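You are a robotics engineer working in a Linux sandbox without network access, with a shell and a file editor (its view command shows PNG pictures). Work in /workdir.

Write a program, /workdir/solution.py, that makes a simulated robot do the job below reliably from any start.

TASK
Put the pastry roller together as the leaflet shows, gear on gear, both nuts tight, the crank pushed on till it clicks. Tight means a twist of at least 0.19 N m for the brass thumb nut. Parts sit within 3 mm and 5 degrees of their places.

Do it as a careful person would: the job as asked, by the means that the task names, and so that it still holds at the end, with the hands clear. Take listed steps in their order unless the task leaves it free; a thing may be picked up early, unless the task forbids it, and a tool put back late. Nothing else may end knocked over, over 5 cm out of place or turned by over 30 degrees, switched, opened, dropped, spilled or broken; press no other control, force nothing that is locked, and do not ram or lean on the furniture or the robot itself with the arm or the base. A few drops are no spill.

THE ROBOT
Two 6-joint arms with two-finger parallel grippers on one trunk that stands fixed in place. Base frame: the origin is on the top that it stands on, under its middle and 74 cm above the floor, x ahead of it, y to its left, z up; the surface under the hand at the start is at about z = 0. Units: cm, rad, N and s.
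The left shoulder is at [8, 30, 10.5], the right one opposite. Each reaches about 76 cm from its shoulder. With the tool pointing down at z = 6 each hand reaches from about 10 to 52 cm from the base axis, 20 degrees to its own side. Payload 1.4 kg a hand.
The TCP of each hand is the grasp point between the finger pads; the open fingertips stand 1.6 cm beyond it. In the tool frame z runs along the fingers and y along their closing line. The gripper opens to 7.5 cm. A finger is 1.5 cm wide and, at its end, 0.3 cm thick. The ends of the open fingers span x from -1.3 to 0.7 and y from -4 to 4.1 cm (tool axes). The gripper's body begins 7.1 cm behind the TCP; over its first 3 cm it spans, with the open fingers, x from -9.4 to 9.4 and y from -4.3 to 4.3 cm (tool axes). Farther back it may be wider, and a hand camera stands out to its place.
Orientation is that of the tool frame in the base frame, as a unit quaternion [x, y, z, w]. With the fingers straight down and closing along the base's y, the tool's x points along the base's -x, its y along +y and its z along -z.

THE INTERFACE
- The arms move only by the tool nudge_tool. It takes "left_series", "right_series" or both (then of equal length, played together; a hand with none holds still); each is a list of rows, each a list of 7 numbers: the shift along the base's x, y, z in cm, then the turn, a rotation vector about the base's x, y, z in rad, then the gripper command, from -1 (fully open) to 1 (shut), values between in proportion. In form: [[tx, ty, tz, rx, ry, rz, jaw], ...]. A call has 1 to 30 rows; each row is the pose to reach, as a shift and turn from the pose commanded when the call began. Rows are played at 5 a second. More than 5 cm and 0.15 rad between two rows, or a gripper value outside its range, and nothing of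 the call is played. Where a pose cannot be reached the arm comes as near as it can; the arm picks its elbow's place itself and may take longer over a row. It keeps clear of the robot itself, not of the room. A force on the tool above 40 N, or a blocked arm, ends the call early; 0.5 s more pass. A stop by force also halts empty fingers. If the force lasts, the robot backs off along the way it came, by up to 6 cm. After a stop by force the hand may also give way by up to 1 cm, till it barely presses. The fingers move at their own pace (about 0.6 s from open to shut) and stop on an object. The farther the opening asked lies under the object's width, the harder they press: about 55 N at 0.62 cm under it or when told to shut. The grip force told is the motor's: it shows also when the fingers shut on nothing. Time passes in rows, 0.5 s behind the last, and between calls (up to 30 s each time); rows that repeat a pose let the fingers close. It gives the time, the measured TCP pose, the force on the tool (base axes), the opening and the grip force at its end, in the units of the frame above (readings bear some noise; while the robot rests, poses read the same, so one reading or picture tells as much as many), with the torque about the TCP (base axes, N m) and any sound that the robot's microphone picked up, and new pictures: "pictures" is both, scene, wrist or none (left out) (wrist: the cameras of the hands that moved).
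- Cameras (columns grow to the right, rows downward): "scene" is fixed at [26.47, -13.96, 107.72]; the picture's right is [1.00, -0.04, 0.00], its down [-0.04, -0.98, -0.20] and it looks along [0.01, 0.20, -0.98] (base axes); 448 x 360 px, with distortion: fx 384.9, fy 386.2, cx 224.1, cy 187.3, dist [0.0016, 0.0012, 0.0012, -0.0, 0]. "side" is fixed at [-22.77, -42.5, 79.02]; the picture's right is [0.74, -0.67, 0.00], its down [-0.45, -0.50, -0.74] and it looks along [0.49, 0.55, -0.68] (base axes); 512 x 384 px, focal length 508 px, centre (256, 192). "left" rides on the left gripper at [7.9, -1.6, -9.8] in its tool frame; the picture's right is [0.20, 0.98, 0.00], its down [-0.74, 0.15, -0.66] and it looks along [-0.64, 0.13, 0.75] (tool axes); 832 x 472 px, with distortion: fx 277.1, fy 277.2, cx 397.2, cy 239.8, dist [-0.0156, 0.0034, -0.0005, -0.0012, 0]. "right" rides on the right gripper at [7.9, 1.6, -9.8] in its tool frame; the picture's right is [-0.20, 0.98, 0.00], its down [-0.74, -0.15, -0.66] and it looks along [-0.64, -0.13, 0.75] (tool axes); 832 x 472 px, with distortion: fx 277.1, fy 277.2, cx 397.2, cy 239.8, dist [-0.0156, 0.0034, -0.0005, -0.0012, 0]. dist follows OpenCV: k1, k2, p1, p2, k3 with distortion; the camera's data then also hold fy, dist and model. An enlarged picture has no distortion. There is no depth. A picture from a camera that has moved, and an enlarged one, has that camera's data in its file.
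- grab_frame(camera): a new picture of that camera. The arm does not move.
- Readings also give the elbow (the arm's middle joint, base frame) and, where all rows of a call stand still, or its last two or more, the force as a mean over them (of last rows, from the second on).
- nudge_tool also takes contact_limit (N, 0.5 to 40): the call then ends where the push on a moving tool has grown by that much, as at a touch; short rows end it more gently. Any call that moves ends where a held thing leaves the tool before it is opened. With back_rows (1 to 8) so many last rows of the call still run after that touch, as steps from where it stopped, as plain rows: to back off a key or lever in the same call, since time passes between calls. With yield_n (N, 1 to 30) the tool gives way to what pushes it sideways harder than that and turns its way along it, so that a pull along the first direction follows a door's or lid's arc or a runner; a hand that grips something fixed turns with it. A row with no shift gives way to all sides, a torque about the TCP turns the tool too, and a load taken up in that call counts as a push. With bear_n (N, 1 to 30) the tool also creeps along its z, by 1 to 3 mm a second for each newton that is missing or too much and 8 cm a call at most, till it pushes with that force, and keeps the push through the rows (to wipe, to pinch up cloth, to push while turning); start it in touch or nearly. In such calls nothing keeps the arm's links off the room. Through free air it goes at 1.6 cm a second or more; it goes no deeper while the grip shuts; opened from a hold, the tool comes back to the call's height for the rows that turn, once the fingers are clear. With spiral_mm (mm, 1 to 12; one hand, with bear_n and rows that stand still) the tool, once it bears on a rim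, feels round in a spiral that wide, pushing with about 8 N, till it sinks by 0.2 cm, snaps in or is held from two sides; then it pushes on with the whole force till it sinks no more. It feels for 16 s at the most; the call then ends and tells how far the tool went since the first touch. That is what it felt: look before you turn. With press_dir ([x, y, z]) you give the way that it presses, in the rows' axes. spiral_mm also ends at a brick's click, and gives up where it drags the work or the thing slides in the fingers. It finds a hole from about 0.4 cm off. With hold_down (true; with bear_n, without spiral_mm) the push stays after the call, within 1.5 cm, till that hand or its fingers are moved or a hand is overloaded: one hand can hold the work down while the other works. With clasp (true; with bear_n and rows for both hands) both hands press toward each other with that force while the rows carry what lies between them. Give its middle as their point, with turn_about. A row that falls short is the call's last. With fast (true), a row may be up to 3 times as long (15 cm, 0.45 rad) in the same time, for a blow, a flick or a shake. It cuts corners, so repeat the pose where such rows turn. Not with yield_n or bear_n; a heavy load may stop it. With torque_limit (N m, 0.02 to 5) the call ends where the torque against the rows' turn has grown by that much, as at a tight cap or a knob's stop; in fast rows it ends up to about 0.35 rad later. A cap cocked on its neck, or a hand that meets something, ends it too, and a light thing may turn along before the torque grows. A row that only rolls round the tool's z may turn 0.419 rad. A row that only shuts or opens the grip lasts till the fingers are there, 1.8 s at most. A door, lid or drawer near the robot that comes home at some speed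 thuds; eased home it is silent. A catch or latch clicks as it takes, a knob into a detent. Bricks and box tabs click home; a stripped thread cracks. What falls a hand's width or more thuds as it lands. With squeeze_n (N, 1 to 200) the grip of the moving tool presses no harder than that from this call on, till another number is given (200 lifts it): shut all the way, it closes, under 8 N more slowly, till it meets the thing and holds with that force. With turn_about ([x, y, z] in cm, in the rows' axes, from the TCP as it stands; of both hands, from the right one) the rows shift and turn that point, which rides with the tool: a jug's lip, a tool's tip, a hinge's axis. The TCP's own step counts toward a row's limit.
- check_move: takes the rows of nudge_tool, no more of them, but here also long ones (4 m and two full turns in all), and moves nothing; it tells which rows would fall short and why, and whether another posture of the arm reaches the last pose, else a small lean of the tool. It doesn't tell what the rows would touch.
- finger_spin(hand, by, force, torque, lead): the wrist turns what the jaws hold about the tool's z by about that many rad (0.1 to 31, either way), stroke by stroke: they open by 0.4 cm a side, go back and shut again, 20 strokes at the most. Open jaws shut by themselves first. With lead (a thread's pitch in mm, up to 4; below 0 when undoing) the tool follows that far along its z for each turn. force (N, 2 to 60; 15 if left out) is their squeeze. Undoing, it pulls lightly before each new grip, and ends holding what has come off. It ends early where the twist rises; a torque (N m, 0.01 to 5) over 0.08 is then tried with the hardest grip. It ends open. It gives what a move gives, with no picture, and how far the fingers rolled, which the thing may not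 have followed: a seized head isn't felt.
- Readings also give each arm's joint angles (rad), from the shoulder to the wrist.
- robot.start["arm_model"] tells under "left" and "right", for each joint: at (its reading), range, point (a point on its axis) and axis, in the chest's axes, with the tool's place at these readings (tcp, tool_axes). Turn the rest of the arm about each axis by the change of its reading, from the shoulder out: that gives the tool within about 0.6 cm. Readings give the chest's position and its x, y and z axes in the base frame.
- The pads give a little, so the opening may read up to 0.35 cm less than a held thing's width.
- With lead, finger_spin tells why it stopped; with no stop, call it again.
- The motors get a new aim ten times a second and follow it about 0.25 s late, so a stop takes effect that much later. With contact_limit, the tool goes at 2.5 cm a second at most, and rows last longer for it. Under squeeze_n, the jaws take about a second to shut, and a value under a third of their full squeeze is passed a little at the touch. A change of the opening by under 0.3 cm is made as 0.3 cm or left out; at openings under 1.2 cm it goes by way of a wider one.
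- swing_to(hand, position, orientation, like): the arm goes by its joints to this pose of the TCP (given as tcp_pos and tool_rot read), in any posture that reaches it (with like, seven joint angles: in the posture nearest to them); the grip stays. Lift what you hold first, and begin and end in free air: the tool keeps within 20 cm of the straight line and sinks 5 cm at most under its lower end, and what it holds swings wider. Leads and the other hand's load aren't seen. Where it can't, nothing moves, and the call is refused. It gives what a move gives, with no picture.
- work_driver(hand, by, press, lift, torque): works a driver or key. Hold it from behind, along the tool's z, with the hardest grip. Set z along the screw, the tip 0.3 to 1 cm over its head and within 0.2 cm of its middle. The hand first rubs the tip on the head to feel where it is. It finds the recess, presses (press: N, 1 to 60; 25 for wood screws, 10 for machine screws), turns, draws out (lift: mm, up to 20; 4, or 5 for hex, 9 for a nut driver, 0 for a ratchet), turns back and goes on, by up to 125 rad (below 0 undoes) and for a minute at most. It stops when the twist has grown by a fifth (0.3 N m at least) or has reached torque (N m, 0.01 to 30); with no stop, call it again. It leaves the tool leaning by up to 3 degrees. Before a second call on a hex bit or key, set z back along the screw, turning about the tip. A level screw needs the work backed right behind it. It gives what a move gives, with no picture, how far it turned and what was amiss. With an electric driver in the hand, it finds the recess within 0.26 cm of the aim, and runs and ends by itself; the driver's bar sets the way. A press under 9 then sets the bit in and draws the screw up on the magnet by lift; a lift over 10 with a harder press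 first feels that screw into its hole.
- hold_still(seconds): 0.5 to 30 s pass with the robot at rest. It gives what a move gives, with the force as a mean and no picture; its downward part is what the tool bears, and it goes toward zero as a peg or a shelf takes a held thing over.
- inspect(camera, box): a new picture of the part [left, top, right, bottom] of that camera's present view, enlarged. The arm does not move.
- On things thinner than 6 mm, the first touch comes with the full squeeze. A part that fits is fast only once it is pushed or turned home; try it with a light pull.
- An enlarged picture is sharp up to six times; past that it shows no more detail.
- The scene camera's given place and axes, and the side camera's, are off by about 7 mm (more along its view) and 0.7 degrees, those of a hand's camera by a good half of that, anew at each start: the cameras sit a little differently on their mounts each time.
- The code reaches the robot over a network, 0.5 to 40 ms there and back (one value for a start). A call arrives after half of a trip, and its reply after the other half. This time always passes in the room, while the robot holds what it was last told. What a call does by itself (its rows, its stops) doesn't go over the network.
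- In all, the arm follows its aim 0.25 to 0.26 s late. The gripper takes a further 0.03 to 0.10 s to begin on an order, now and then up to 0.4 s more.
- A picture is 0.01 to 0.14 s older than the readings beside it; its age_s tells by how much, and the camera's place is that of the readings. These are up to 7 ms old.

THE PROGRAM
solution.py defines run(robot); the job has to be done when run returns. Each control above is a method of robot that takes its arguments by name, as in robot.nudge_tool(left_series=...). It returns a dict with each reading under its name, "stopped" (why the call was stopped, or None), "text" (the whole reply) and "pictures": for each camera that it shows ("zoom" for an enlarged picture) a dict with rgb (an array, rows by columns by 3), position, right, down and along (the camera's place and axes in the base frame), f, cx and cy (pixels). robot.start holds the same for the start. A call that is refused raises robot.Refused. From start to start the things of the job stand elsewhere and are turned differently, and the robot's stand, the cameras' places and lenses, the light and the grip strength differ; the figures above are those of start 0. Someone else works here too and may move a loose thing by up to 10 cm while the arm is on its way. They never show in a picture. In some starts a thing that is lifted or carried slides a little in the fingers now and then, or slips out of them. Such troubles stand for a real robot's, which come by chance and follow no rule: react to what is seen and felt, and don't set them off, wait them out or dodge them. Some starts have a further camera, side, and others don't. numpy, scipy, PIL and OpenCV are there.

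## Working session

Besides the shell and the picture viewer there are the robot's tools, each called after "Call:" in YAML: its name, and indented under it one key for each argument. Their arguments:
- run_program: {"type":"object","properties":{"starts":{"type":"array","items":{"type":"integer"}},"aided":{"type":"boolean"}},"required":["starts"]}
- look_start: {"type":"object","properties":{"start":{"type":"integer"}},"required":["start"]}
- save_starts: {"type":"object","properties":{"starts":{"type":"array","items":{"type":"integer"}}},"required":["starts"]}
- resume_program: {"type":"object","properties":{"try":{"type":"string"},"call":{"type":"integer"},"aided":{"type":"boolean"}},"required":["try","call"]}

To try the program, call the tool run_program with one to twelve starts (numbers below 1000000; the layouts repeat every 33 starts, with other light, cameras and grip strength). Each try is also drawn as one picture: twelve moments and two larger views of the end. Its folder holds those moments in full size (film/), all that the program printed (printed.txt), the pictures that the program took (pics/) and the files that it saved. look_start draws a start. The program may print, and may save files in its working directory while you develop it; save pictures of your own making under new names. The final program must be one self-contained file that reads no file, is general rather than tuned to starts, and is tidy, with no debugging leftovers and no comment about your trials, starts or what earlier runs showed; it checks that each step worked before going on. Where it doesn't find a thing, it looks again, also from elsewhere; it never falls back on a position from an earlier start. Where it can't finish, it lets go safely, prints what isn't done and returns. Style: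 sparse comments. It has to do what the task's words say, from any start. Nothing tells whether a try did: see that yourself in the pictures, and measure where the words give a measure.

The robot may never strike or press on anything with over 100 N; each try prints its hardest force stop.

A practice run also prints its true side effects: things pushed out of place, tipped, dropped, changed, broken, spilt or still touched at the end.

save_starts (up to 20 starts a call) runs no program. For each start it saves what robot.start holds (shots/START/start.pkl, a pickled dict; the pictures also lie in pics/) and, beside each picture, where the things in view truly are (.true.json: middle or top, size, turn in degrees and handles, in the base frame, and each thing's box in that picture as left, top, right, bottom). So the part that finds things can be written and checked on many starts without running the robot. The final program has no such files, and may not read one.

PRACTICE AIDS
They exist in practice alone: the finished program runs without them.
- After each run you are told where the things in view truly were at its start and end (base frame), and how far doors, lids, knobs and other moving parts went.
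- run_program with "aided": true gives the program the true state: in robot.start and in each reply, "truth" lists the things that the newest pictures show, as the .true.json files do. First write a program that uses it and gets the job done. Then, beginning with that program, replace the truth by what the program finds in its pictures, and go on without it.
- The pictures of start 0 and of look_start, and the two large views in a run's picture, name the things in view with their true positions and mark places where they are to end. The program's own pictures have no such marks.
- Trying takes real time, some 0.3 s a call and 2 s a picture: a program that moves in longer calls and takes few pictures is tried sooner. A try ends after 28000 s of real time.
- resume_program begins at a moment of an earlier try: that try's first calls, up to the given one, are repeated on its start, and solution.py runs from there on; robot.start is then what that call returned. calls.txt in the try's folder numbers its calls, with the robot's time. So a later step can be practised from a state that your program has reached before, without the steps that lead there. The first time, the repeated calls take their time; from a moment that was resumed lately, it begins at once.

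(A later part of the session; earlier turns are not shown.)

```bash
cd /workdir && cat src/6_cell.py src/7_frame.py
```

```text
# ---------------------------------------------------------------- the cell

TABLE = (12, 52), (-70, 66)
LIKELY = 0.85  # the least score of a thing that is there
TRAYS = {'narrow tray': [name for name in ('nut', 'cap', 'pressure block', 'spacer', 'bearing') for _ in range(2)],
         'wide tray': ['short roller', 'short roller', 'crank', 'feed table']}


def levelled(T):
    return flat(*T[:2, 3], heading(T), FEET)


def askew(T):
    return norm(T[2, :2]) > 2 * DEG


class Cell:
    """The arms and what is known of the things on the table."""

    def __init__(self, robot):
        self.robot = robot
        self.arms = [Arm(self, 'left'), Arm(self, 'right')]
        self.frame, self.trays, self.parts, self.fixtures = None, [], [], [TRUNK, UNSEEN]
        self.sounds = ''

    def call(self, name, **arguments):
        reply = getattr(self.robot, name)(**arguments)
        self.sounds += str(reply.get('heard', ''))
        if 'left_tcp_pos' in reply:
            for arm in self.arms:
                arm.take(reply)
        return reply

    def other(self, arm):
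        return self.arms[arm is self.arms[0]]

    def things(self, ignore=()):
        """The model and pose of all that stands on the table."""
        ignore = [None, *ignore] + [arm.held for arm in self.arms] + [part for part in self.parts if part.lost]
        return [(model, np.eye(4)) for model in self.fixtures] + [
            (thing.model, thing.pose) for thing in [self.frame] + self.trays + self.parts if thing not in ignore]

    def floor(self, spots):
        """The height of what lies under spots: the table, a tray or the frame's base."""
        tops = [(tray, TRAY_FLOOR) for tray in self.trays] + [(self.frame, FEET + 1.2)]
        return np.max([thing.covers(spots, 0) * top for thing, top in tops], 0)

    # Calibration: joint offsets, the arms' stands and the cameras' mounts, from the fingers and the frame

    def sight_fingers(self, arm):
        tips = np.array([(0, side * y, z) for side in (-1, 1) for y, z in ((4, 1.6), (5, -3))])
        picture, model = arm.look(apply(arm.tool, tips), 1.2), fingers_model(round(arm.opening, 1))
        picture.camera, picture.hand = arm.given_mount, []
        spread = spread_of(0.4, 0.4 * DEG, arm.mount[:3, 3])
        T = capture([picture], model, np.eye(4), spread, 0.3)
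        T, told, found = fit([picture], model, T, spread, 0.15, np.eye(4))
        if found > 0.5:
            arm.finger_sighting = inv(arm.given_mount) @ T, weight_of(told, 0.04, 0.3 * DEG)
            arm.width = 0.0

    def sight_frame(self, picture):
        """Looks for the frame in one picture whose camera may be some degrees off."""
        picture.arm.update(picture)
        known = picture.arm.sightings
        region = np.add.outer(self.frame.pose[:2, 3], (-6, 6)) if known else TABLE
        results = [(0, None, None)]
        for T in ([self.frame.pose] if known else []) + search([picture], KINDS['frame'], region, 4, lambda _: FEET):
            spread = spread_of(0.4, 2.5 * DEG, (inv(T) @ picture.camera)[:3, 3]) + spread_of(0.5, 1.5 * DEG)
            T = capture([picture], FRAME, T, spread, 0.7, 400)
            for reach in (0.7, 0.3):
                T, told, found = fit([picture], FRAME, T, 16 * spread, reach)
            results.append((found * min(1, evidence(picture, FRAME, T[None], 0.2)[2, 0] / 0.6), T, told))
            if known and results[-1][0] > 0.5:
                break
        found, T, told = max(results, key=lambda result: result[0])
        if found > 0.45:
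            picture.arm.sightings.append((picture.q, inv(picture.camera) @ T, weight_of(told, 0.04, 0.12 * DEG)))
            self.frame = self.frame or Thing(KINDS['frame'], T)
            self.calibrate()

    def calibrate(self):
        def misses(x):
            rows = [(x[:36].reshape(2, 18) / ERROR_SIZES).ravel()]
            for arm, errors in zip(self.arms, x[:36].reshape(2, 18)):
                arm.calibrate(errors)
                if arm.finger_sighting:
                    rows.append(arm.finger_sighting[1] @ twist(inv(arm.mount @ arm.finger_sighting[0])))
                if arm.sightings:
                    q, seen, weights = map(np.array, zip(*arm.sightings))
                    off = twist(inv(arm.pose_at(q) @ arm.mount @ seen) @ flat(*x[36:], FEET))
                    rows.append(np.einsum('nij,nj->ni', weights, off).ravel())
            return np.concatenate(rows)

        x = np.r_[self.arms[0].errors, self.arms[1].errors, self.frame.pose[:2, 3], heading(self.frame.pose)]
        for loss in ('soft_l1', 'cauchy'):
            x = least_squares(misses, x, loss=loss, f_scale=2, x_scale='jac', max_nfev=25).x
        self.frame.pose = flat(*x[36:], FEET)
        misses(x)

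    # Survey

    def survey(self):
        for arm in self.arms:
            arm.line(shift(0, 0, max(2, 22 - arm.tool[2, 3])) @ arm.tool, 2.5)
        for arm in self.arms:
            arm.park()
        pictures = self.look_over(0)
        for _ in range(2):
            pictures += [] if self.frame else self.look_over(0.2)
        if not self.frame:
            raise Failed('the frame was not found')
        for arm in self.arms:
            for _ in range(12):
                if len(arm.sightings) < 7 or not arm.finger_sighting:
                    arm.face(thinned(self.frame.points, 30), 24, 38, 0.4)
                    if not arm.finger_sighting:
                        self.sight_fingers(arm)
                    self.sight_frame(arm.look(self.frame.points if arm.sightings else None, 2))
            arm.park()
            if len(arm.sightings) < 4:
                raise Failed(f'the {arm.side} camera could not make out the frame')
        for picture in pictures:
            picture.arm.update(picture)
        self.find_parts(pictures)
        self.fixtures = [TRUNK, FAR_SIDE]

    def look_over(self, variety):
        pictures = []
        for arm in self.arms:
            for y in (48, 26, 6):
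                spots = grid((18, 50), (y - 18, y + 19), 6) * [1, arm.sign]
                arm.face(np.c_[spots, np.ones(len(spots))], 34, 48, variety)
                if not arm.finger_sighting:
                    self.sight_fingers(arm)
                    arm.play(arm.goal, settle=True)
                pictures.append(arm.look())
            arm.park()
        for picture in pictures[::-1]:
            self.sight_frame(picture)
        return pictures

    def nearer(self, point):
        return min(self.arms, key=lambda arm: norm(arm.stand[:2, 3] - point[:2]))

    def view(self, region, count, near=30):
        """Pictures of a region of the table from fresh viewpoints."""
        spots = grid(*region, near / 6)
        points = np.vstack([np.c_[spots, np.full(len(spots), z)] for z in (0, 5)])
        arm, pictures = self.nearer(region.mean(1)), []
        self.other(arm).park()
        for _ in range(count):
            arm.face(points, near, 1.5 * near, 0.08)
            pictures.append(arm.look(points, near / 10))
        return pictures

    def find_parts(self, overviews):
        for name, contents in TRAYS.items():
            trays = locate(overviews, KINDS[name], ((22, 44), TABLE[1]), 4, lambda _: 0, [self.frame] + self.trays, blur=0.5)
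            region = around(trays[0].points, 0) if trays else np.array(TABLE)
            pictures, wanted = self.view(region, 2), list(contents)
            say('tray', [(t.centre, round(t.score, 2)) for t in trays[:2]])
            if trays and trays[0].score > LIKELY:
                tray = trays[0]
                tray.pose = fit(pictures, tray.model, tray.pose, lying(tray.pose, 0.7, 2 * DEG, 0.1), 0.7)[0]
                self.trays.append(tray)
                say('tray', tray.centre, heading(tray.pose) / DEG)
            for margin in (0, 5, 12, 40):
                region = np.clip(region + [-margin, margin], *np.array(TABLE).T[..., None])
                pictures += (self.view(region, 2) if margin else []) + (overviews if margin == 12 else [])
                for name in list(wanted):
                    if part := self.find(KINDS[name], pictures, region, [KINDS[name].rests], [self.frame]):
                        self.parts.append(part)
                        wanted.remove(name)
                if not wanted:
                    break
            else:
                raise Failed(f'not found: {", ".join(wanted)}')
            if 'short roller' in contents:
                rollers = [part for part in self.parts if part.kind.name == 'short roller']
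                for picture in pictures:
                    picture.explain([])
                longer = max(rollers, key=lambda part: merit(pictures, AXLE_END, part.pose[None], 0.2)[0])
                longer.kind, longer.model = KINDS['long roller'], LONG_ROLLER

    def find(self, kind, pictures, region, groups, taken, **options):
        """The likeliest part of a kind that is not known yet, lying in one of the groups of rests; or None."""
        taken = taken + [part for part in self.parts if not part.lost]
        things = [thing for rests in groups
                  for thing in locate(pictures, kind, region, max(3, 6 // len(groups)), self.floor, taken, rests, **options)]
        say('found', kind.name, [(t.centre, t.pose[2, :3].round(1), round(float(t.score), 2)) for t in sorted(things, key=lambda t: -t.score)[:1 + 4 * (len(groups) > 1)]])

        def worth(thing):
            return thing.score + 0.25 * np.log1p(sum(len(p.visible(thing.model, thing.pose)[0]) for p in pictures))

        return max((thing for thing in things if thing.score > LIKELY), key=worth, default=None)

    def confirm(self, part, pictures):
        """Whether a loose part lies about where it was; if so, its pose is refined."""
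        for picture in pictures:
            picture.blockers = self.things([part])
            picture.explain([other for other in self.parts if other is not part and not other.lost])
        spread = lying(part.pose, 0.4, 0.5 / part.model.radius, 0.15, 0.4 * DEG)
        T = capture(pictures, part.model, part.pose, spread, 0.3, 200)
        T, _, found = fit(pictures, part.model, T, spread, 0.2, part.pose)
        score = merit(pictures, part.model, T[None], 0.25)[0]
        say('confirm', part.kind.name, round(found, 2), round(score, 2), twist(inv(part.pose) @ T))
        for picture in pictures:
            picture.blockers = []
        part.lost = found < 0.22 or found + score < LIKELY
        part.pose = part.pose if part.lost else T
        return not part.lost

    def make_out(self, part, pictures, region):
        """Looks for a lost part in pictures, then from close by to tell how it lies."""
        kind = part.kind
        groups, taken = [kind.rests] + [[T] for T in kind.falls], [self.frame] * (kind.colour == 'green')
        if thing := self.find(kind, pictures, region, groups, taken):
            part.pose, part.lost, region = thing.pose, False, around(thing.points, 1)
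            pictures = self.view(region, 2, 11 + 2 * kind.model.radius ** 0.9)
            part.lost = True
            if thing := self.find(kind, pictures, region, groups, taken, blur=0.2, tilt=3 * DEG):
                part.pose, part.lost = thing.pose, False

    def find_again(self, part):
        """Looks for a lost part round its last place, then farther off; checks its neighbours on the way."""
        last = part.centre[:2]
        tiles = sorted(grid((21, 45), (-55, 56), 22), key=lambda tile: norm(tile - last))
        for centre in [last, last, *tiles]:
            region = np.clip(centre[:, None] + [-13, 13], *np.array(TABLE).T[..., None])
            pictures = self.view(region, 2)
            for other in self.parts:
                if other.seat is None and not other.lost and norm(other.centre[:2] - centre) < 10:
                    self.confirm(other, pictures)
            self.make_out(part, pictures, region)
            if not part.lost:
                return
        raise Failed(f'the {part.kind.name} was not found again')

    def find_lost(self):
        for _ in range(6):
            for part in self.parts:
                if part.lost:
                    self.find_again(part)

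    def place_frame(self, T):
        self.frame.pose = T
        for part in self.parts:
            if part.seat is not None:
                part.pose = T @ part.seat

    def see_frame(self, pictures):
        """Whether the frame stands about where it was; if so, its pose is refined."""
        mounted, T = [part for part in self.parts if part.seat is not None], self.frame.pose
        for picture in pictures:
            picture.blockers = self.things([self.frame])
            picture.explain(mounted)
        spread = lying(T, 0.8, 4 * DEG, 0.25, (0.5 if mounted else 2) * DEG)
        fits = [fit(pictures, FRAME, start, spread, 0.5, T) for start in (T, capture(pictures, FRAME, T, spread, 0.6))]
        T, _, found = max(fits, key=lambda result: result[2])
        say('see_frame', [round(f[2], 2) for f in fits], twist(inv(self.frame.pose) @ T))
        if found > 0.3:
            self.place_frame(T if askew(T) else levelled(T))
        return found > 0.3

    def find_frame(self):
        last = self.frame.pose
        for margin in (0, 8, 14):
            region = around(apply(last, FRAME.points), margin)
            pictures = self.view(region, 2 if margin else 1)
            others = [thing.pose for thing in locate(pictures, KINDS['frame'], region, 3, lambda _: FEET)] if margin else []
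            for T in others + [last]:
                self.place_frame(T)
                if self.see_frame(pictures):
                    return
        raise Failed('the frame was not found again')


# -------------------------------------------------------- moving the frame
# Lifted a little by one cheek, the frame turns on its far edge or slides lengthwise, like a wheelbarrow.

RIM = np.array([p for p in itertools.product(np.linspace(-10.5, 10.5, 8), np.linspace(-7, 7, 6), [0])
                if abs(p[0]) > 10 or abs(p[1]) > 6])
STUDS = np.array([(-CHEEK, STUD, 0), (CHEEK, STUD, 0)])
MOVES = [(side, shift(-10.5 * side, 0, 0) @ flat(way, 0, angle * DEG) @ shift(10.5 * side, 0, 0))
         for side in (-1, 1) for way, angle in ((2, 0), (-2, 0), (0, 6), (0, -6))]
CHEEK_GRIPS = grips((0, 180), (0.2, 8.6), (-15, 0, 15))


def handy(cell, T, slack):
    """Whether the frame stands where one arm reaches well over both studs, with room for the crank."""
    crank = apply(T, np.array([(17, SLOT, 0)]))[0]
    return not askew(T) and norm(crank) > 18 - slack and crank[0] < 38 + slack and any(
        np.abs(norm(apply(T, STUDS)[:, :2] - arm.stand[:2, 3]) - 26.5).max() < slack for arm in cell.arms)


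def frame_route(cell):
    """The moves, as (number, pose after it), that bring the frame to a handy place."""
    spots = grid((-10, 80), (-90, 90), 0.5)
    spots = np.c_[spots, np.full(len(spots), 0.3)]
    room = np.min([model.distance(apply(inv(T), spots)) for model, T in cell.things([cell.frame])
                   + [(ARM_LINKS[0], arm.stand) for arm in cell.arms]], 0).reshape(180, 360)
    stands = np.array([arm.stand[:2, 3] for arm in cell.arms])

    def gap(T):
        return room[tuple(np.round(2 * apply(T, RIM)[:, :2] + (20, 180)).astype(int).T)].min()

    least, tie = min(gap(cell.frame.pose) - 0.3, 1), itertools.count()
    queue, seen = [(0, next(tie), [(-9, levelled(cell.frame.pose))])], set()
    while queue:
        cost, _, route = heapq.heappop(queue)
        last, T = route[-1]
        key = last // 4, round(T[0, 3] / 1.5), round(T[1, 3] / 1.5), round(heading(T) / (6 * DEG))
        if key in seen:
            continue
        seen.add(key)
        if len(route) > 1 and handy(cell, T, 3) and gap(T) > 1.5:
            return route[1:]
        for number, (side, move) in enumerate(MOVES):
            cheek = apply(np.array([T, T @ move]), np.array([(side * CHEEK, SLOT, 0)]))[..., :2]
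            if np.all(np.abs(norm(cheek - stands) - 28) < 12, 0).any() and (free := gap(T @ move)) > least:
                price = 1 + 2 * (number != last) + 8 * (number // 4 != last // 4) + 4 * max(0, 2.8 - free) ** 2
                heapq.heappush(queue, (cost + price, next(tie), route + [(number, T @ move)]))
    raise Failed('there is no room to move the frame')


def walk_frame(cell, arm, route):
    """Follows a route with the frame in the hand, adding as much force as its friction turns out to need."""
    grip, extra = inv(cell.frame.pose) @ arm.tool, np.zeros(6)
    height, width = FEET + grip[2, 3], arm.opening

    def pull(T, force):
        nonlocal extra
        q = arm.nearest(T)
        before, extra = extra, arm.yielding(q, T[:3, 3], force)
        arm.play(np.linspace(arm.goal, q, 6)[1:], np.linspace(before, extra, 6)[1:], lead=False)
        0 and say('walk', force, -arm.miss(), rotvec(T[:3, :3] @ arm.tool[:3, :3].T) / DEG, arm.reading['force'], arm.opening)
        return -arm.miss() * [1, 1, 0]

    pull(shift(0, 0, 0.6) @ arm.tool, 12 * Z)
    for (number, T), (previous, _) in zip(route, [(None, None)] + route):
        target = shift(0, 0, 0.6) @ T @ grip
        if number != previous:
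            force = 12 * Z + (7 if number % 4 < 2 else 2) * unit((target - arm.tool)[:3, 3] * [1, 1, 0])
        for _ in range(6):
            miss = pull(target, force)
            force = force + 1.3 * miss
            if norm(miss) < 1 or abs(arm.opening - width) > 0.12:
                break
        if norm(miss) > 1.5 or abs(arm.opening - width) > 0.12:
            break
    for _ in range(2):
        pull(shift(0, 0, height - arm.tool[2, 3]) @ arm.tool, 0 * Z)
    yaw = wrap(heading(arm.tool[:, 1:]) - heading(grip[:, 1:]))
    cell.place_frame(flat(*(arm.tool[:3, 3] - rot(yaw * Z) @ grip[:3, 3])[:2], yaw, FEET))


def move_frame(cell):
    for _ in range(10):
        if handy(cell, cell.frame.pose, 5):
            return
        route = frame_route(cell)
        say('route', [n for n, _ in route], route[-1][1][:2, 3], heading(route[-1][1]) / DEG)
        side = MOVES[route[0][0]][0]
        route = list(itertools.takewhile(lambda step: MOVES[step[0]][0] == side, route))
        poses, choices = np.array([cell.frame.pose] + [T for _, T in route]), []
        for arm in cell.arms:
            arm.park()
        for arm, grip in itertools.product(cell.arms, shift(side * CHEEK, SLOT, 0) @ CHEEK_GRIPS):
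            q = arm.joints_for(poses @ grip)
            count = np.argmin(np.r_[(leeway(q) > 0.1) & (arm.gaps(q, 7.5, [cell.frame]) > 1), False])
            if count > 1 and arm.gaps(q[:1], 7.5)[0] > 0.15:
                choices.append((count + np.minimum(leeway(q[:count]), 0.3).min() - 0.4 * norm(grip[:2, 2]),
                                count, arm, grip))
        if not choices:
            raise Failed('no hand can take hold of the frame')
        _, count, arm, grip = max(choices, key=lambda choice: choice[0])
        say('frame grip', arm.side, count, len(route), grip[:3, 3], grip[:3, 0])
        arm.width = 7.5
        arm.travel(arm.nearest(shift(0, 0, 8.5) @ cell.frame.pose @ grip), settle=True)
        if not cell.see_frame([arm.look(cell.frame.points, 2)]):
            cell.find_frame()
            continue
        arm.reach(shift(0, 0, 5.3) @ cell.frame.pose @ grip, 0.1)
        arm.line(cell.frame.pose @ grip)
        say('down', arm.miss())
        if norm(arm.miss()) < 0.8:
            arm.jaws(0)
            walk_frame(cell, arm, route[:count - 1])
            arm.jaws(7.5)
        arm.line(shift(0, 0, 8.5) @ arm.tool, 1.5)
        if not cell.see_frame([arm.look(cell.frame.points, 2)]):
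            cell.find_frame()
        say('frame', cell.frame.pose[:2, 3], heading(cell.frame.pose) / DEG)
    raise Failed('the frame could not be brought within reach')
```

```bash
cd /workdir && cat src/8_parts.py
```

```text
# ---------------------------------------------------------- choosing grips

def ease(arm, part, tools, away, opening):
    """How freely the open hand gets to each tool pose from a shift away; -inf where it can't."""
    shape, tools = tools.shape[:-2], tools.reshape(-1, 4, 4)
    _, firsts, copies = np.unique(tools.round(2) + 0.0, axis=0, return_index=True, return_inverse=True)
    q = arm.joints_for(np.array([np.eye(4), shift(away)])[:, None] @ tools[firsts])
    slack = np.minimum.reduce([leeway(q), q[..., 2] + 1.05, 1.25 - np.abs(q[..., 4])]).min(0)
    gaps = np.ones(len(firsts))
    for postures in q:
        good = (slack > 0.07) & (gaps > 0.08)
        if good.any():
            gaps[good] = np.minimum(gaps[good], arm.gaps(postures[good], min(opening, 7.5), [part], False, 0.7, True))
    scores = 2 * np.minimum(slack, 0.25) + 0.5 * np.minimum(gaps, 0.6) + np.abs(tools[firsts, 2, 2])
    return np.where((slack > 0.07) & (gaps > 0.08), scores, -np.inf)[copies].reshape(shape)


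def lying_ease(cell, part, poses):
    """By pose, then arm and grip."""
    tools = poses[:, None] @ part.kind.grips
    return np.hstack([ease(arm, part, tools, 4 * Z, part.kind.width + 1.5) for arm in cell.arms])


def righting_ease(cell, part, poses):
    """By pose, then arm and pinch; far more for pinches that come from nearer the part's top."""
    kind, scores = part.kind, np.empty((len(poses), 2, len(part.kind.pinches)))
    for (i, arm), span in itertools.product(enumerate(cell.arms), set(kind.spans)):
        tools = poses[:, None] @ kind.pinches[kind.spans == span]
        scores[:, i, kind.spans == span] = ease(arm, part, tools, 4 * Z, span + 1.5)
    return (scores - 10 * kind.pinches[:, 2, 2]).reshape(len(poses), -1)


def seat_ease(cell, part, seat, grips):
    """By twin, then arm and grip; less where the camera would not see the seat's mouth."""
    S, out = cell.frame.pose @ seat.pose, cell.frame.pose[:3, :3] @ seat.out
    tools, mouth, scores = S @ part.kind.twins[:, None] @ grips, S[:3, 3] + (seat.depth + 0.4) * out, []
    for arm in cell.arms:
        eyes = (tools @ arm.mount)[..., :3, 3] + seat.depth * out
        blind = np.any([model.hides(apply(inv(T), mouth[None])[0], apply(inv(T), eyes), 0.25)
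                        for model, T in cell.things([part])], 0)
        away = (seat.depth - seat.release + 0.5) * out
        scores.append(ease(arm, part, shift(seat.release * out) @ tools, away, part.kind.width + 0.7) - 1.5 * blind)
    return np.hstack(scores)


def free_spots(cell, part, count, rests):
    """Poses in which a part can be laid in a tray or on the table between the trays, and a bonus for room."""
    random, sides = np.random.default_rng(0), [thing.centre[1] for thing in cell.trays + [cell.frame]]
    poses = flat(*random.uniform((10, min(sides) - 12, 0), (45, max(sides) + 12, 2 * np.pi), (6000, 3)).T)
    poses = poses @ np.array(rests)[random.integers(len(rests), size=len(poses))]
    points = apply(poses, thinned(part.model.points, 50))
    in_tray = np.any([tray.covers(points, -1.8).all(1) for tray in cell.trays], 0)
    on_table = ~np.any([tray.covers(points, 1.5).any(1) for tray in cell.trays], 0)
    on_table &= (poses[:, 1, 3] > min(sides)) & (poses[:, 1, 3] < max(sides))
    poses[in_tray, 2, 3] += TRAY_FLOOR
    poses = poses[in_tray | on_table][:6 * count]
    room = clearance([(part.model, poses)], cell.things([part, *cell.trays]), 3, floor=False)
    bonus = 0.2 * room - 0.05 * np.maximum(0, 20 - norm(poses[:, :2, 3]))
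    return poses[room > 1.2][:count], bonus[room > 1.2][:count, None]


def plan(cell, seat, parts):
    """A part for a seat, the arm and grip, and either its twin in the seat or a spot from which it can get there."""
    taking = np.vstack([lying_ease(cell, part, part.pose[None]) for part in parts])
    part = parts[taking.max(1).argmax()]
    seating = seat_ease(cell, part, seat, part.kind.grips)
    worth, spot = seating.max(0), None
    if not np.isfinite(taking + worth).any():
        spots, bonus = free_spots(cell, part, 200, part.kind.rests)
        laying = lying_ease(cell, part, spots) + bonus
        for _ in range(3):
            onward = (laying + (laying + worth).max(1, keepdims=True)) / 3
            worth = onward.max(0)
            if np.isfinite(taking + worth).any():
                spot = spots[onward[:, np.argmax(taking.max(0) + worth)].argmax()]
                break
        else:
            raise Failed(f'no hand can bring the {part.kind.name} to its place')
    best = np.argmax(taking.max(0) + worth)
    arm, grip = divmod(best, len(part.kind.grips))
    twin = part.kind.twins[seating[:, best].argmax()]
    return parts[taking[:, best].argmax()], cell.arms[arm], part.kind.grips[grip], twin, spot


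# ------------------------------------------------------- taking and laying

def see_held(cell, arm, picture, doubt, lifted=True):
    """Whether the part can be made out in the fingers, about as thought or slid; if so, its grip is refined."""
    part, expected, M = arm.held, arm.tool @ arm.grip, inv(arm.grip)
    picture.blockers, best, most = cell.things(), 0.0, 0.0
    for slide, swing in ((doubt, 15 * doubt), (0.5, 8), (0.9, 30)):
        spread = spread_of((slide, 0.05, slide), np.array([0.8, swing, 0.8]) * DEG, M[:3, 3] + M[:3, 2], M[:3, :3])
        T = capture([picture], part.model, expected, spread, 0.3, 400) if slide > doubt else expected
        T, _, found = fit([picture], part.model, T, spread, max(0.1, 1.5 * doubt), expected)
        matches = found * len(picture.visible(part.model, T)[0])
        say('see_held', slide, round(found, 2), twist(inv(expected) @ T) * [1, 1, 1, 57, 57, 57], round(matches))
        if found > 1.15 * best and matches > 1.15 * most:
            best, most, part.pose = found, matches, T
        if best > (0.35 if slide > doubt or not lifted else 0.58):
            break
    if best > 0.2:
        arm.grip = inv(arm.tool) @ part.pose
    return best > 0.2


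def pick(cell, arm, part, grip, width):
    cell.other(arm).park()
    arm.width, arm.trim = min(7.5, width + 1.5), np.zeros(6)
    arm.travel(arm.nearest(shift(0, 0, 4) @ part.pose @ grip))
    if not cell.confirm(part, [arm.look(part.points, 1.5)]):
        raise Failed(f'the {part.kind.name} is not where it was')
    if width > 6:
        arm.reach(shift(0, 0, 2) @ part.pose @ grip, 0.1)
    arm.reach(part.pose @ grip, 0.15)
    part.lost = True
    if norm(arm.miss()) > 0.6:
        raise Failed(f'the hand did not get down to the {part.kind.name}')
    arm.jaws(0)
    say('gripped', arm.opening, arm.miss())
    if abs(arm.opening + 0.1 - width) > 0.3:
        arm.jaws(width + 1.5)
        raise Failed(f'the fingers did not close on the {part.kind.name}')
    arm.held, arm.grip, arm.hold_width, arm.trim = part, inv(arm.tool) @ part.pose, arm.opening, np.zeros(6)
    arm.grip[1, 3] -= (arm.grip @ grip)[1, 3]
    if not see_held(cell, arm, arm.look(part.points, 0.8), 0.15, lifted=False):
        let_go(arm, 1.5, 5 * Z)
        raise Failed(f'the {part.kind.name} cannot be made out in the fingers')
    part.lost = False
    arm.line(shift(0, 0, 4) @ arm.tool)


def let_go(arm, spare, away):
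    arm.release()
    arm.jaws(arm.hold_width + 0.08 + spare)
    arm.trim = np.zeros(6)
    arm.line(shift(away) @ arm.pose_at(arm.goal), 1.2)


def lay_down(cell, arm, spot, sure=True):
    """Unless it is sure to stay as laid, the part has to be found anew."""
    part = arm.held
    arm.travel(arm.nearest(shift(0, 0, 4) @ spot @ inv(arm.grip)), settle=True)
    arm.learn(0.8)
    seen = see_held(cell, arm, arm.look(apply(arm.tool @ arm.grip, part.model.points), 1.5), 0.1)
    arm.line(shift(0, 0, -0.2) @ spot @ inv(arm.grip), 0.6, settle=True)
    say('laid', arm.miss())
    let_go(arm, 1.5, 5 * Z)
    part.pose, part.lost = spot, not (seen and sure)


def on_edge(part, spots, grip):
    """The spots, tilted a little where that spares the hand a steep lean; let go there, the part drops into place."""
    along, centre = (spots @ inv(grip))[:, :3, 2], shift(part.model.centre)
    tilt = np.clip(np.arccos(np.clip(-along[:, 2], -1, 1)) - 36 * DEG, 0, 15 * DEG)
    tilted = spots @ centre
    tilted[:, :3, :3] = rot(unit(np.cross(along, -Z)) * tilt[:, None]) @ tilted[:, :3, :3]
    return spots @ inv(resting(part.model, spots)) @ resting(part.model, tilted @ inv(centre))


def put_aside(cell, arm):
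    """Lays the held part down upright, or else so that it can be taken from nearer its top."""
    part = arm.held
    for rests in filter(len, (part.kind.rests, [T for T in part.kind.falls if T[2, 2] < 0.5])):
        spots, bonus = free_spots(cell, part, 500, rests)
        tilted = on_edge(part, spots, arm.grip) if len(part.kind.falls) else spots
        scores = ease(arm, part, tilted @ inv(arm.grip), 4 * Z, arm.hold_width + 1.5) + bonus[:, 0]
        best = [i for i in np.argsort(-scores)[:120] if np.isfinite(scores[i])]
        if best and rests is not part.kind.rests:
            scores[best] += righting_ease(cell, part, spots[best]).max(1).clip(-50)
        if best:
            return lay_down(cell, arm, tilted[max(best, key=scores.__getitem__)], sure=False)
    raise Failed(f'there is no place to lay the {part.kind.name}')


def turn_upright(cell, part):
    for attempt in itertools.count():
        if not part.tipped:
            return
        scores = righting_ease(cell, part, part.pose[None])[0]
        if attempt == 5 or not np.isfinite(scores).any():
            raise Failed(f'the {part.kind.name} could not be turned upright')
        arm, best = divmod(scores.argmax(), len(part.kind.pinches))
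        say('RIGHT', part.kind.name, arm, part.pose[2, :3], part.kind.pinches[best][:3, 2], part.kind.spans[best], (part.pose @ part.kind.pinches[best])[:3, 2])
        pick(cell, cell.arms[arm], part, part.kind.pinches[best], part.kind.spans[best])
        put_aside(cell, cell.arms[arm])
        cell.find_lost()


def fetch(cell, seat):
    """Takes a part for a seat in a grip that fits there, laying it down for a new grip if need be."""
    parts = [part for part in cell.parts if part.kind is seat.kind and part.seat is None]
    for _ in range(5):
        cell.find_lost()
        for part in parts:
            turn_upright(cell, part)
        part, arm, grip, twin, spot = plan(cell, seat, parts)
        say('FETCH', part.kind.name, arm.side, grip[:3, 3], grip[:3, 2], rotvec(twin[:3, :3]) / DEG, spot is not None and (spot[:2, 3], heading(spot) / DEG))
        pick(cell, arm, part, grip, part.kind.width)
        if spot is None:
            return Fitting(cell, arm, seat, twin)
        lay_down(cell, arm, spot)
    raise Failed(f'the {seat.kind.name} could not be taken')


# ------------------------------------------------------------ fitting parts

def gauge(cell, arm, part, seat, beside):
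    """How far a part stands out of its seat, seen against a thing beside it; None if it is not there."""
    picture = arm.look(apply(cell.frame.pose @ seat.pose, part.model.points), 4)
    picture.blockers = cell.things([beside])
    centre = (inv(beside.pose) @ cell.frame.pose @ seat.pose)[:3, 3]
    B = fit([picture], beside.model, beside.pose, spread_of(0.25, (0.3 * DEG, 0.3 * DEG, DEG), centre), 0.35)[0]
    picture.blockers = [(model, B @ inv(beside.pose) @ T) for model, T in cell.things([part])]
    poses = B @ inv(beside.pose) @ cell.frame.pose @ seat.pose @ part.kind.twins
    home = poses[merit([picture], part.model, poses, 0.4).argmax()]
    spread = spread_of(0.06 + 0.4 * seat.out, (2 + 3 * seat.out) * DEG)
    starts = home, capture([picture], part.model, home, spread, 0.25, 200)
    T, _, found = max((fit([picture], part.model, T, spread, 0.15, home) for T in starts), key=lambda result: result[2])
    say('gauge', part.kind.name, round(found, 2), twist(inv(home) @ T) * [1, 1, 1, 57, 57, 57], (inv(beside.pose) @ B @ shift(centre))[:3, 3] - centre)
    out = (inv(home) @ T)[:3, 3] @ seat.out
    return out if found > 0.35 and out > -0.4 else None


class Fitting:
    """Bringing the part in an arm's fingers into its seat."""

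    def __init__(self, cell, arm, seat, twin):
        self.cell, self.arm, self.seat, self.part, self.level = cell, arm, seat, arm.held, FEET
        scores = seat_ease(cell, arm.held, seat, inv(arm.grip)[None])[:, cell.arms.index(arm)]
        self.twin = arm.held.kind.twins[scores.argmax()] if np.isfinite(scores).any() else twin

    @property
    def place(self):
        return self.cell.frame.pose @ self.seat.pose

    @property
    def outward(self):
        return self.place[:3, :3] @ self.seat.out

    def tool(self, out):
        """The tool pose that holds the part so many cm out of its seat."""
        return self.place @ shift(np.multiply.outer(out, self.seat.out)) @ self.twin @ inv(self.arm.grip)

    def offset(self):
        return (inv(self.place) @ self.arm.tool @ self.arm.grip)[:3, 3]

    def out(self):
        return self.offset() @ self.seat.out

    def push(self, force):
        """What to add to the aims to push the part inward."""
        return self.arm.yielding(self.arm.goal, self.place[:3, 3], -force * self.outward)

    def see(self, doubt):
        """Measures the held part and the frame about its seat in one picture."""
        cell, arm, seat, part = self.cell, self.arm, self.seat, self.part
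        mouth = shift((seat.depth - 1) * self.outward) @ self.place
        picture = arm.look(np.vstack(apply(np.array([mouth, arm.tool @ arm.grip]), part.model.points)), 1 + 12 * doubt)
        if not see_held(cell, arm, picture, 0.03 + doubt / 6):
            raise Failed(f'the {part.kind.name} cannot be made out in the fingers')
        picture.blockers = cell.things([cell.frame]) + [(part.model, part.pose)]
        centre = (inv(cell.frame.pose) @ mouth)[:3, 3]
        level = flat(*mouth[:2, 3], heading(mouth), self.level) @ shift(-centre * [1, 1, 0])
        spread = spread_of((doubt, doubt, 0.02), np.array([0.25, 0.25, 4 * doubt]) * DEG, centre)
        T, _, found = fit([picture], seat.landmark, cell.frame.pose, spread, 1.5 * doubt, level)
        say('see_frame', round(found, 2), twist(inv(self.place) @ T @ seat.pose) * [1, 1, 1, 57, 57, 57], T[2, 3])
        if found > 0.25:
            cell.place_frame(T)
        return found > 0.25

    def lowest(self):
        """How deep the fingers can go with the part and still open."""
        outs = np.linspace(0, self.seat.release + 0.7 * (self.seat.release > 0), 10)
        q = self.arm.joints_for(self.tool(outs))
        gaps = np.where(leeway(q) > 0, self.arm.gaps(q, self.part.kind.width + 0.7, load=False), -1)
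        say('lowest', gaps, leeway(q).min())
        if gaps.max() < -0.15:
            raise Failed(f'the {self.part.kind.name} sits badly in the fingers')
        return outs[np.argmax(gaps >= min(0.15, gaps.max()))]

    def enter(self):
        """Lines the part up by sight and brings it into the mouth of its seat, feeling round for it if need be."""
        arm, depth, upright = self.arm, self.seat.depth, self.seat.out is Z
        self.lowest()
        arm.travel(arm.nearest(self.tool(depth + self.seat.wait)), settle=True)
        arm.learn(0.8)
        if not self.see(0.4):
            raise Failed('the frame is not where it was')
        for aside in shift(np.vstack([np.zeros((2, 3)), 0.2 * spokes(self.outward, 3)])):
            self.lowest()
            arm.reach(self.tool(depth + 0.4), 0.3)
            self.see(0.08)
            arm.reach(aside @ self.tool(depth + 0.3))
            say('before', self.offset())
            arm.line(aside @ self.tool(depth - 0.8), 0.3)
            for radius in (0.2, 0.45, 0.8, 0):
                say('after', self.offset())
                if self.out() < depth - 0.45:
                    return
                circle = shift(radius * spokes(self.outward, 12)) @ aside @ self.tool(depth - 0.5)
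                arm.play(arm.nearest(circle), self.push(0 if upright else 4))
            self.level += upright * 0.7 * np.clip(self.out() - depth, -0.15, 0.3)
            arm.line(self.tool(depth + 0.6))
            self.see(0.2)
        raise Failed(f'the {self.part.kind.name} did not go in')

    def lower(self):
        """Slides the part down its seat as far as the fingers can follow."""
        lowest = self.lowest()
        self.arm.line(self.tool(lowest - 0.2), 0.7)
        for force in (0, 5, 10):
            say('seated', lowest, self.offset(), self.arm.reading['force'])
            if self.out() > lowest + 0.25:
                self.arm.play(self.arm.goal, self.push(force), settle=True)
        if self.out() > lowest + 0.25 + 0.5 * self.seat.release:
            self.arm.line(self.tool(self.seat.depth + 1), 0.7)
            raise Failed(f'the {self.part.kind.name} stuck on its way in')

    def leave(self, spare, height):
        let_go(self.arm, spare, height * Z)
        self.part.seat = self.seat.pose @ self.twin
        self.cell.place_frame(self.cell.frame.pose)

    def check(self, allowed):
        """Sees that the part is home: looks again if in doubt, and presses it down if it stands proud."""
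        cell, arm, part = self.cell, self.arm, self.part
        for attempt in range(6):
            out = gauge(cell, arm, part, self.seat, cell.frame)
            if out is not None and out < allowed:
                return
            if out is not None and attempt % 2 and self.seat.out is Z:
                arm.width = part.kind.width - 0.9
                above = self.tool(self.seat.depth + 3)
                arm.travel(arm.nearest(above))
                arm.line(self.tool(self.seat.release), settle=True)
                arm.line(above)
            else:
                arm.face(thinned(part.points, 20), 12, 24, 0.3)
        part.seat, part.lost = None, True
        raise Failed(f'the {part.kind.name} is not in its place')

    def set_in(self):
        self.enter()
        self.lower()
        self.leave(0.7, max(2.5, self.seat.depth - self.out() + 2))
```

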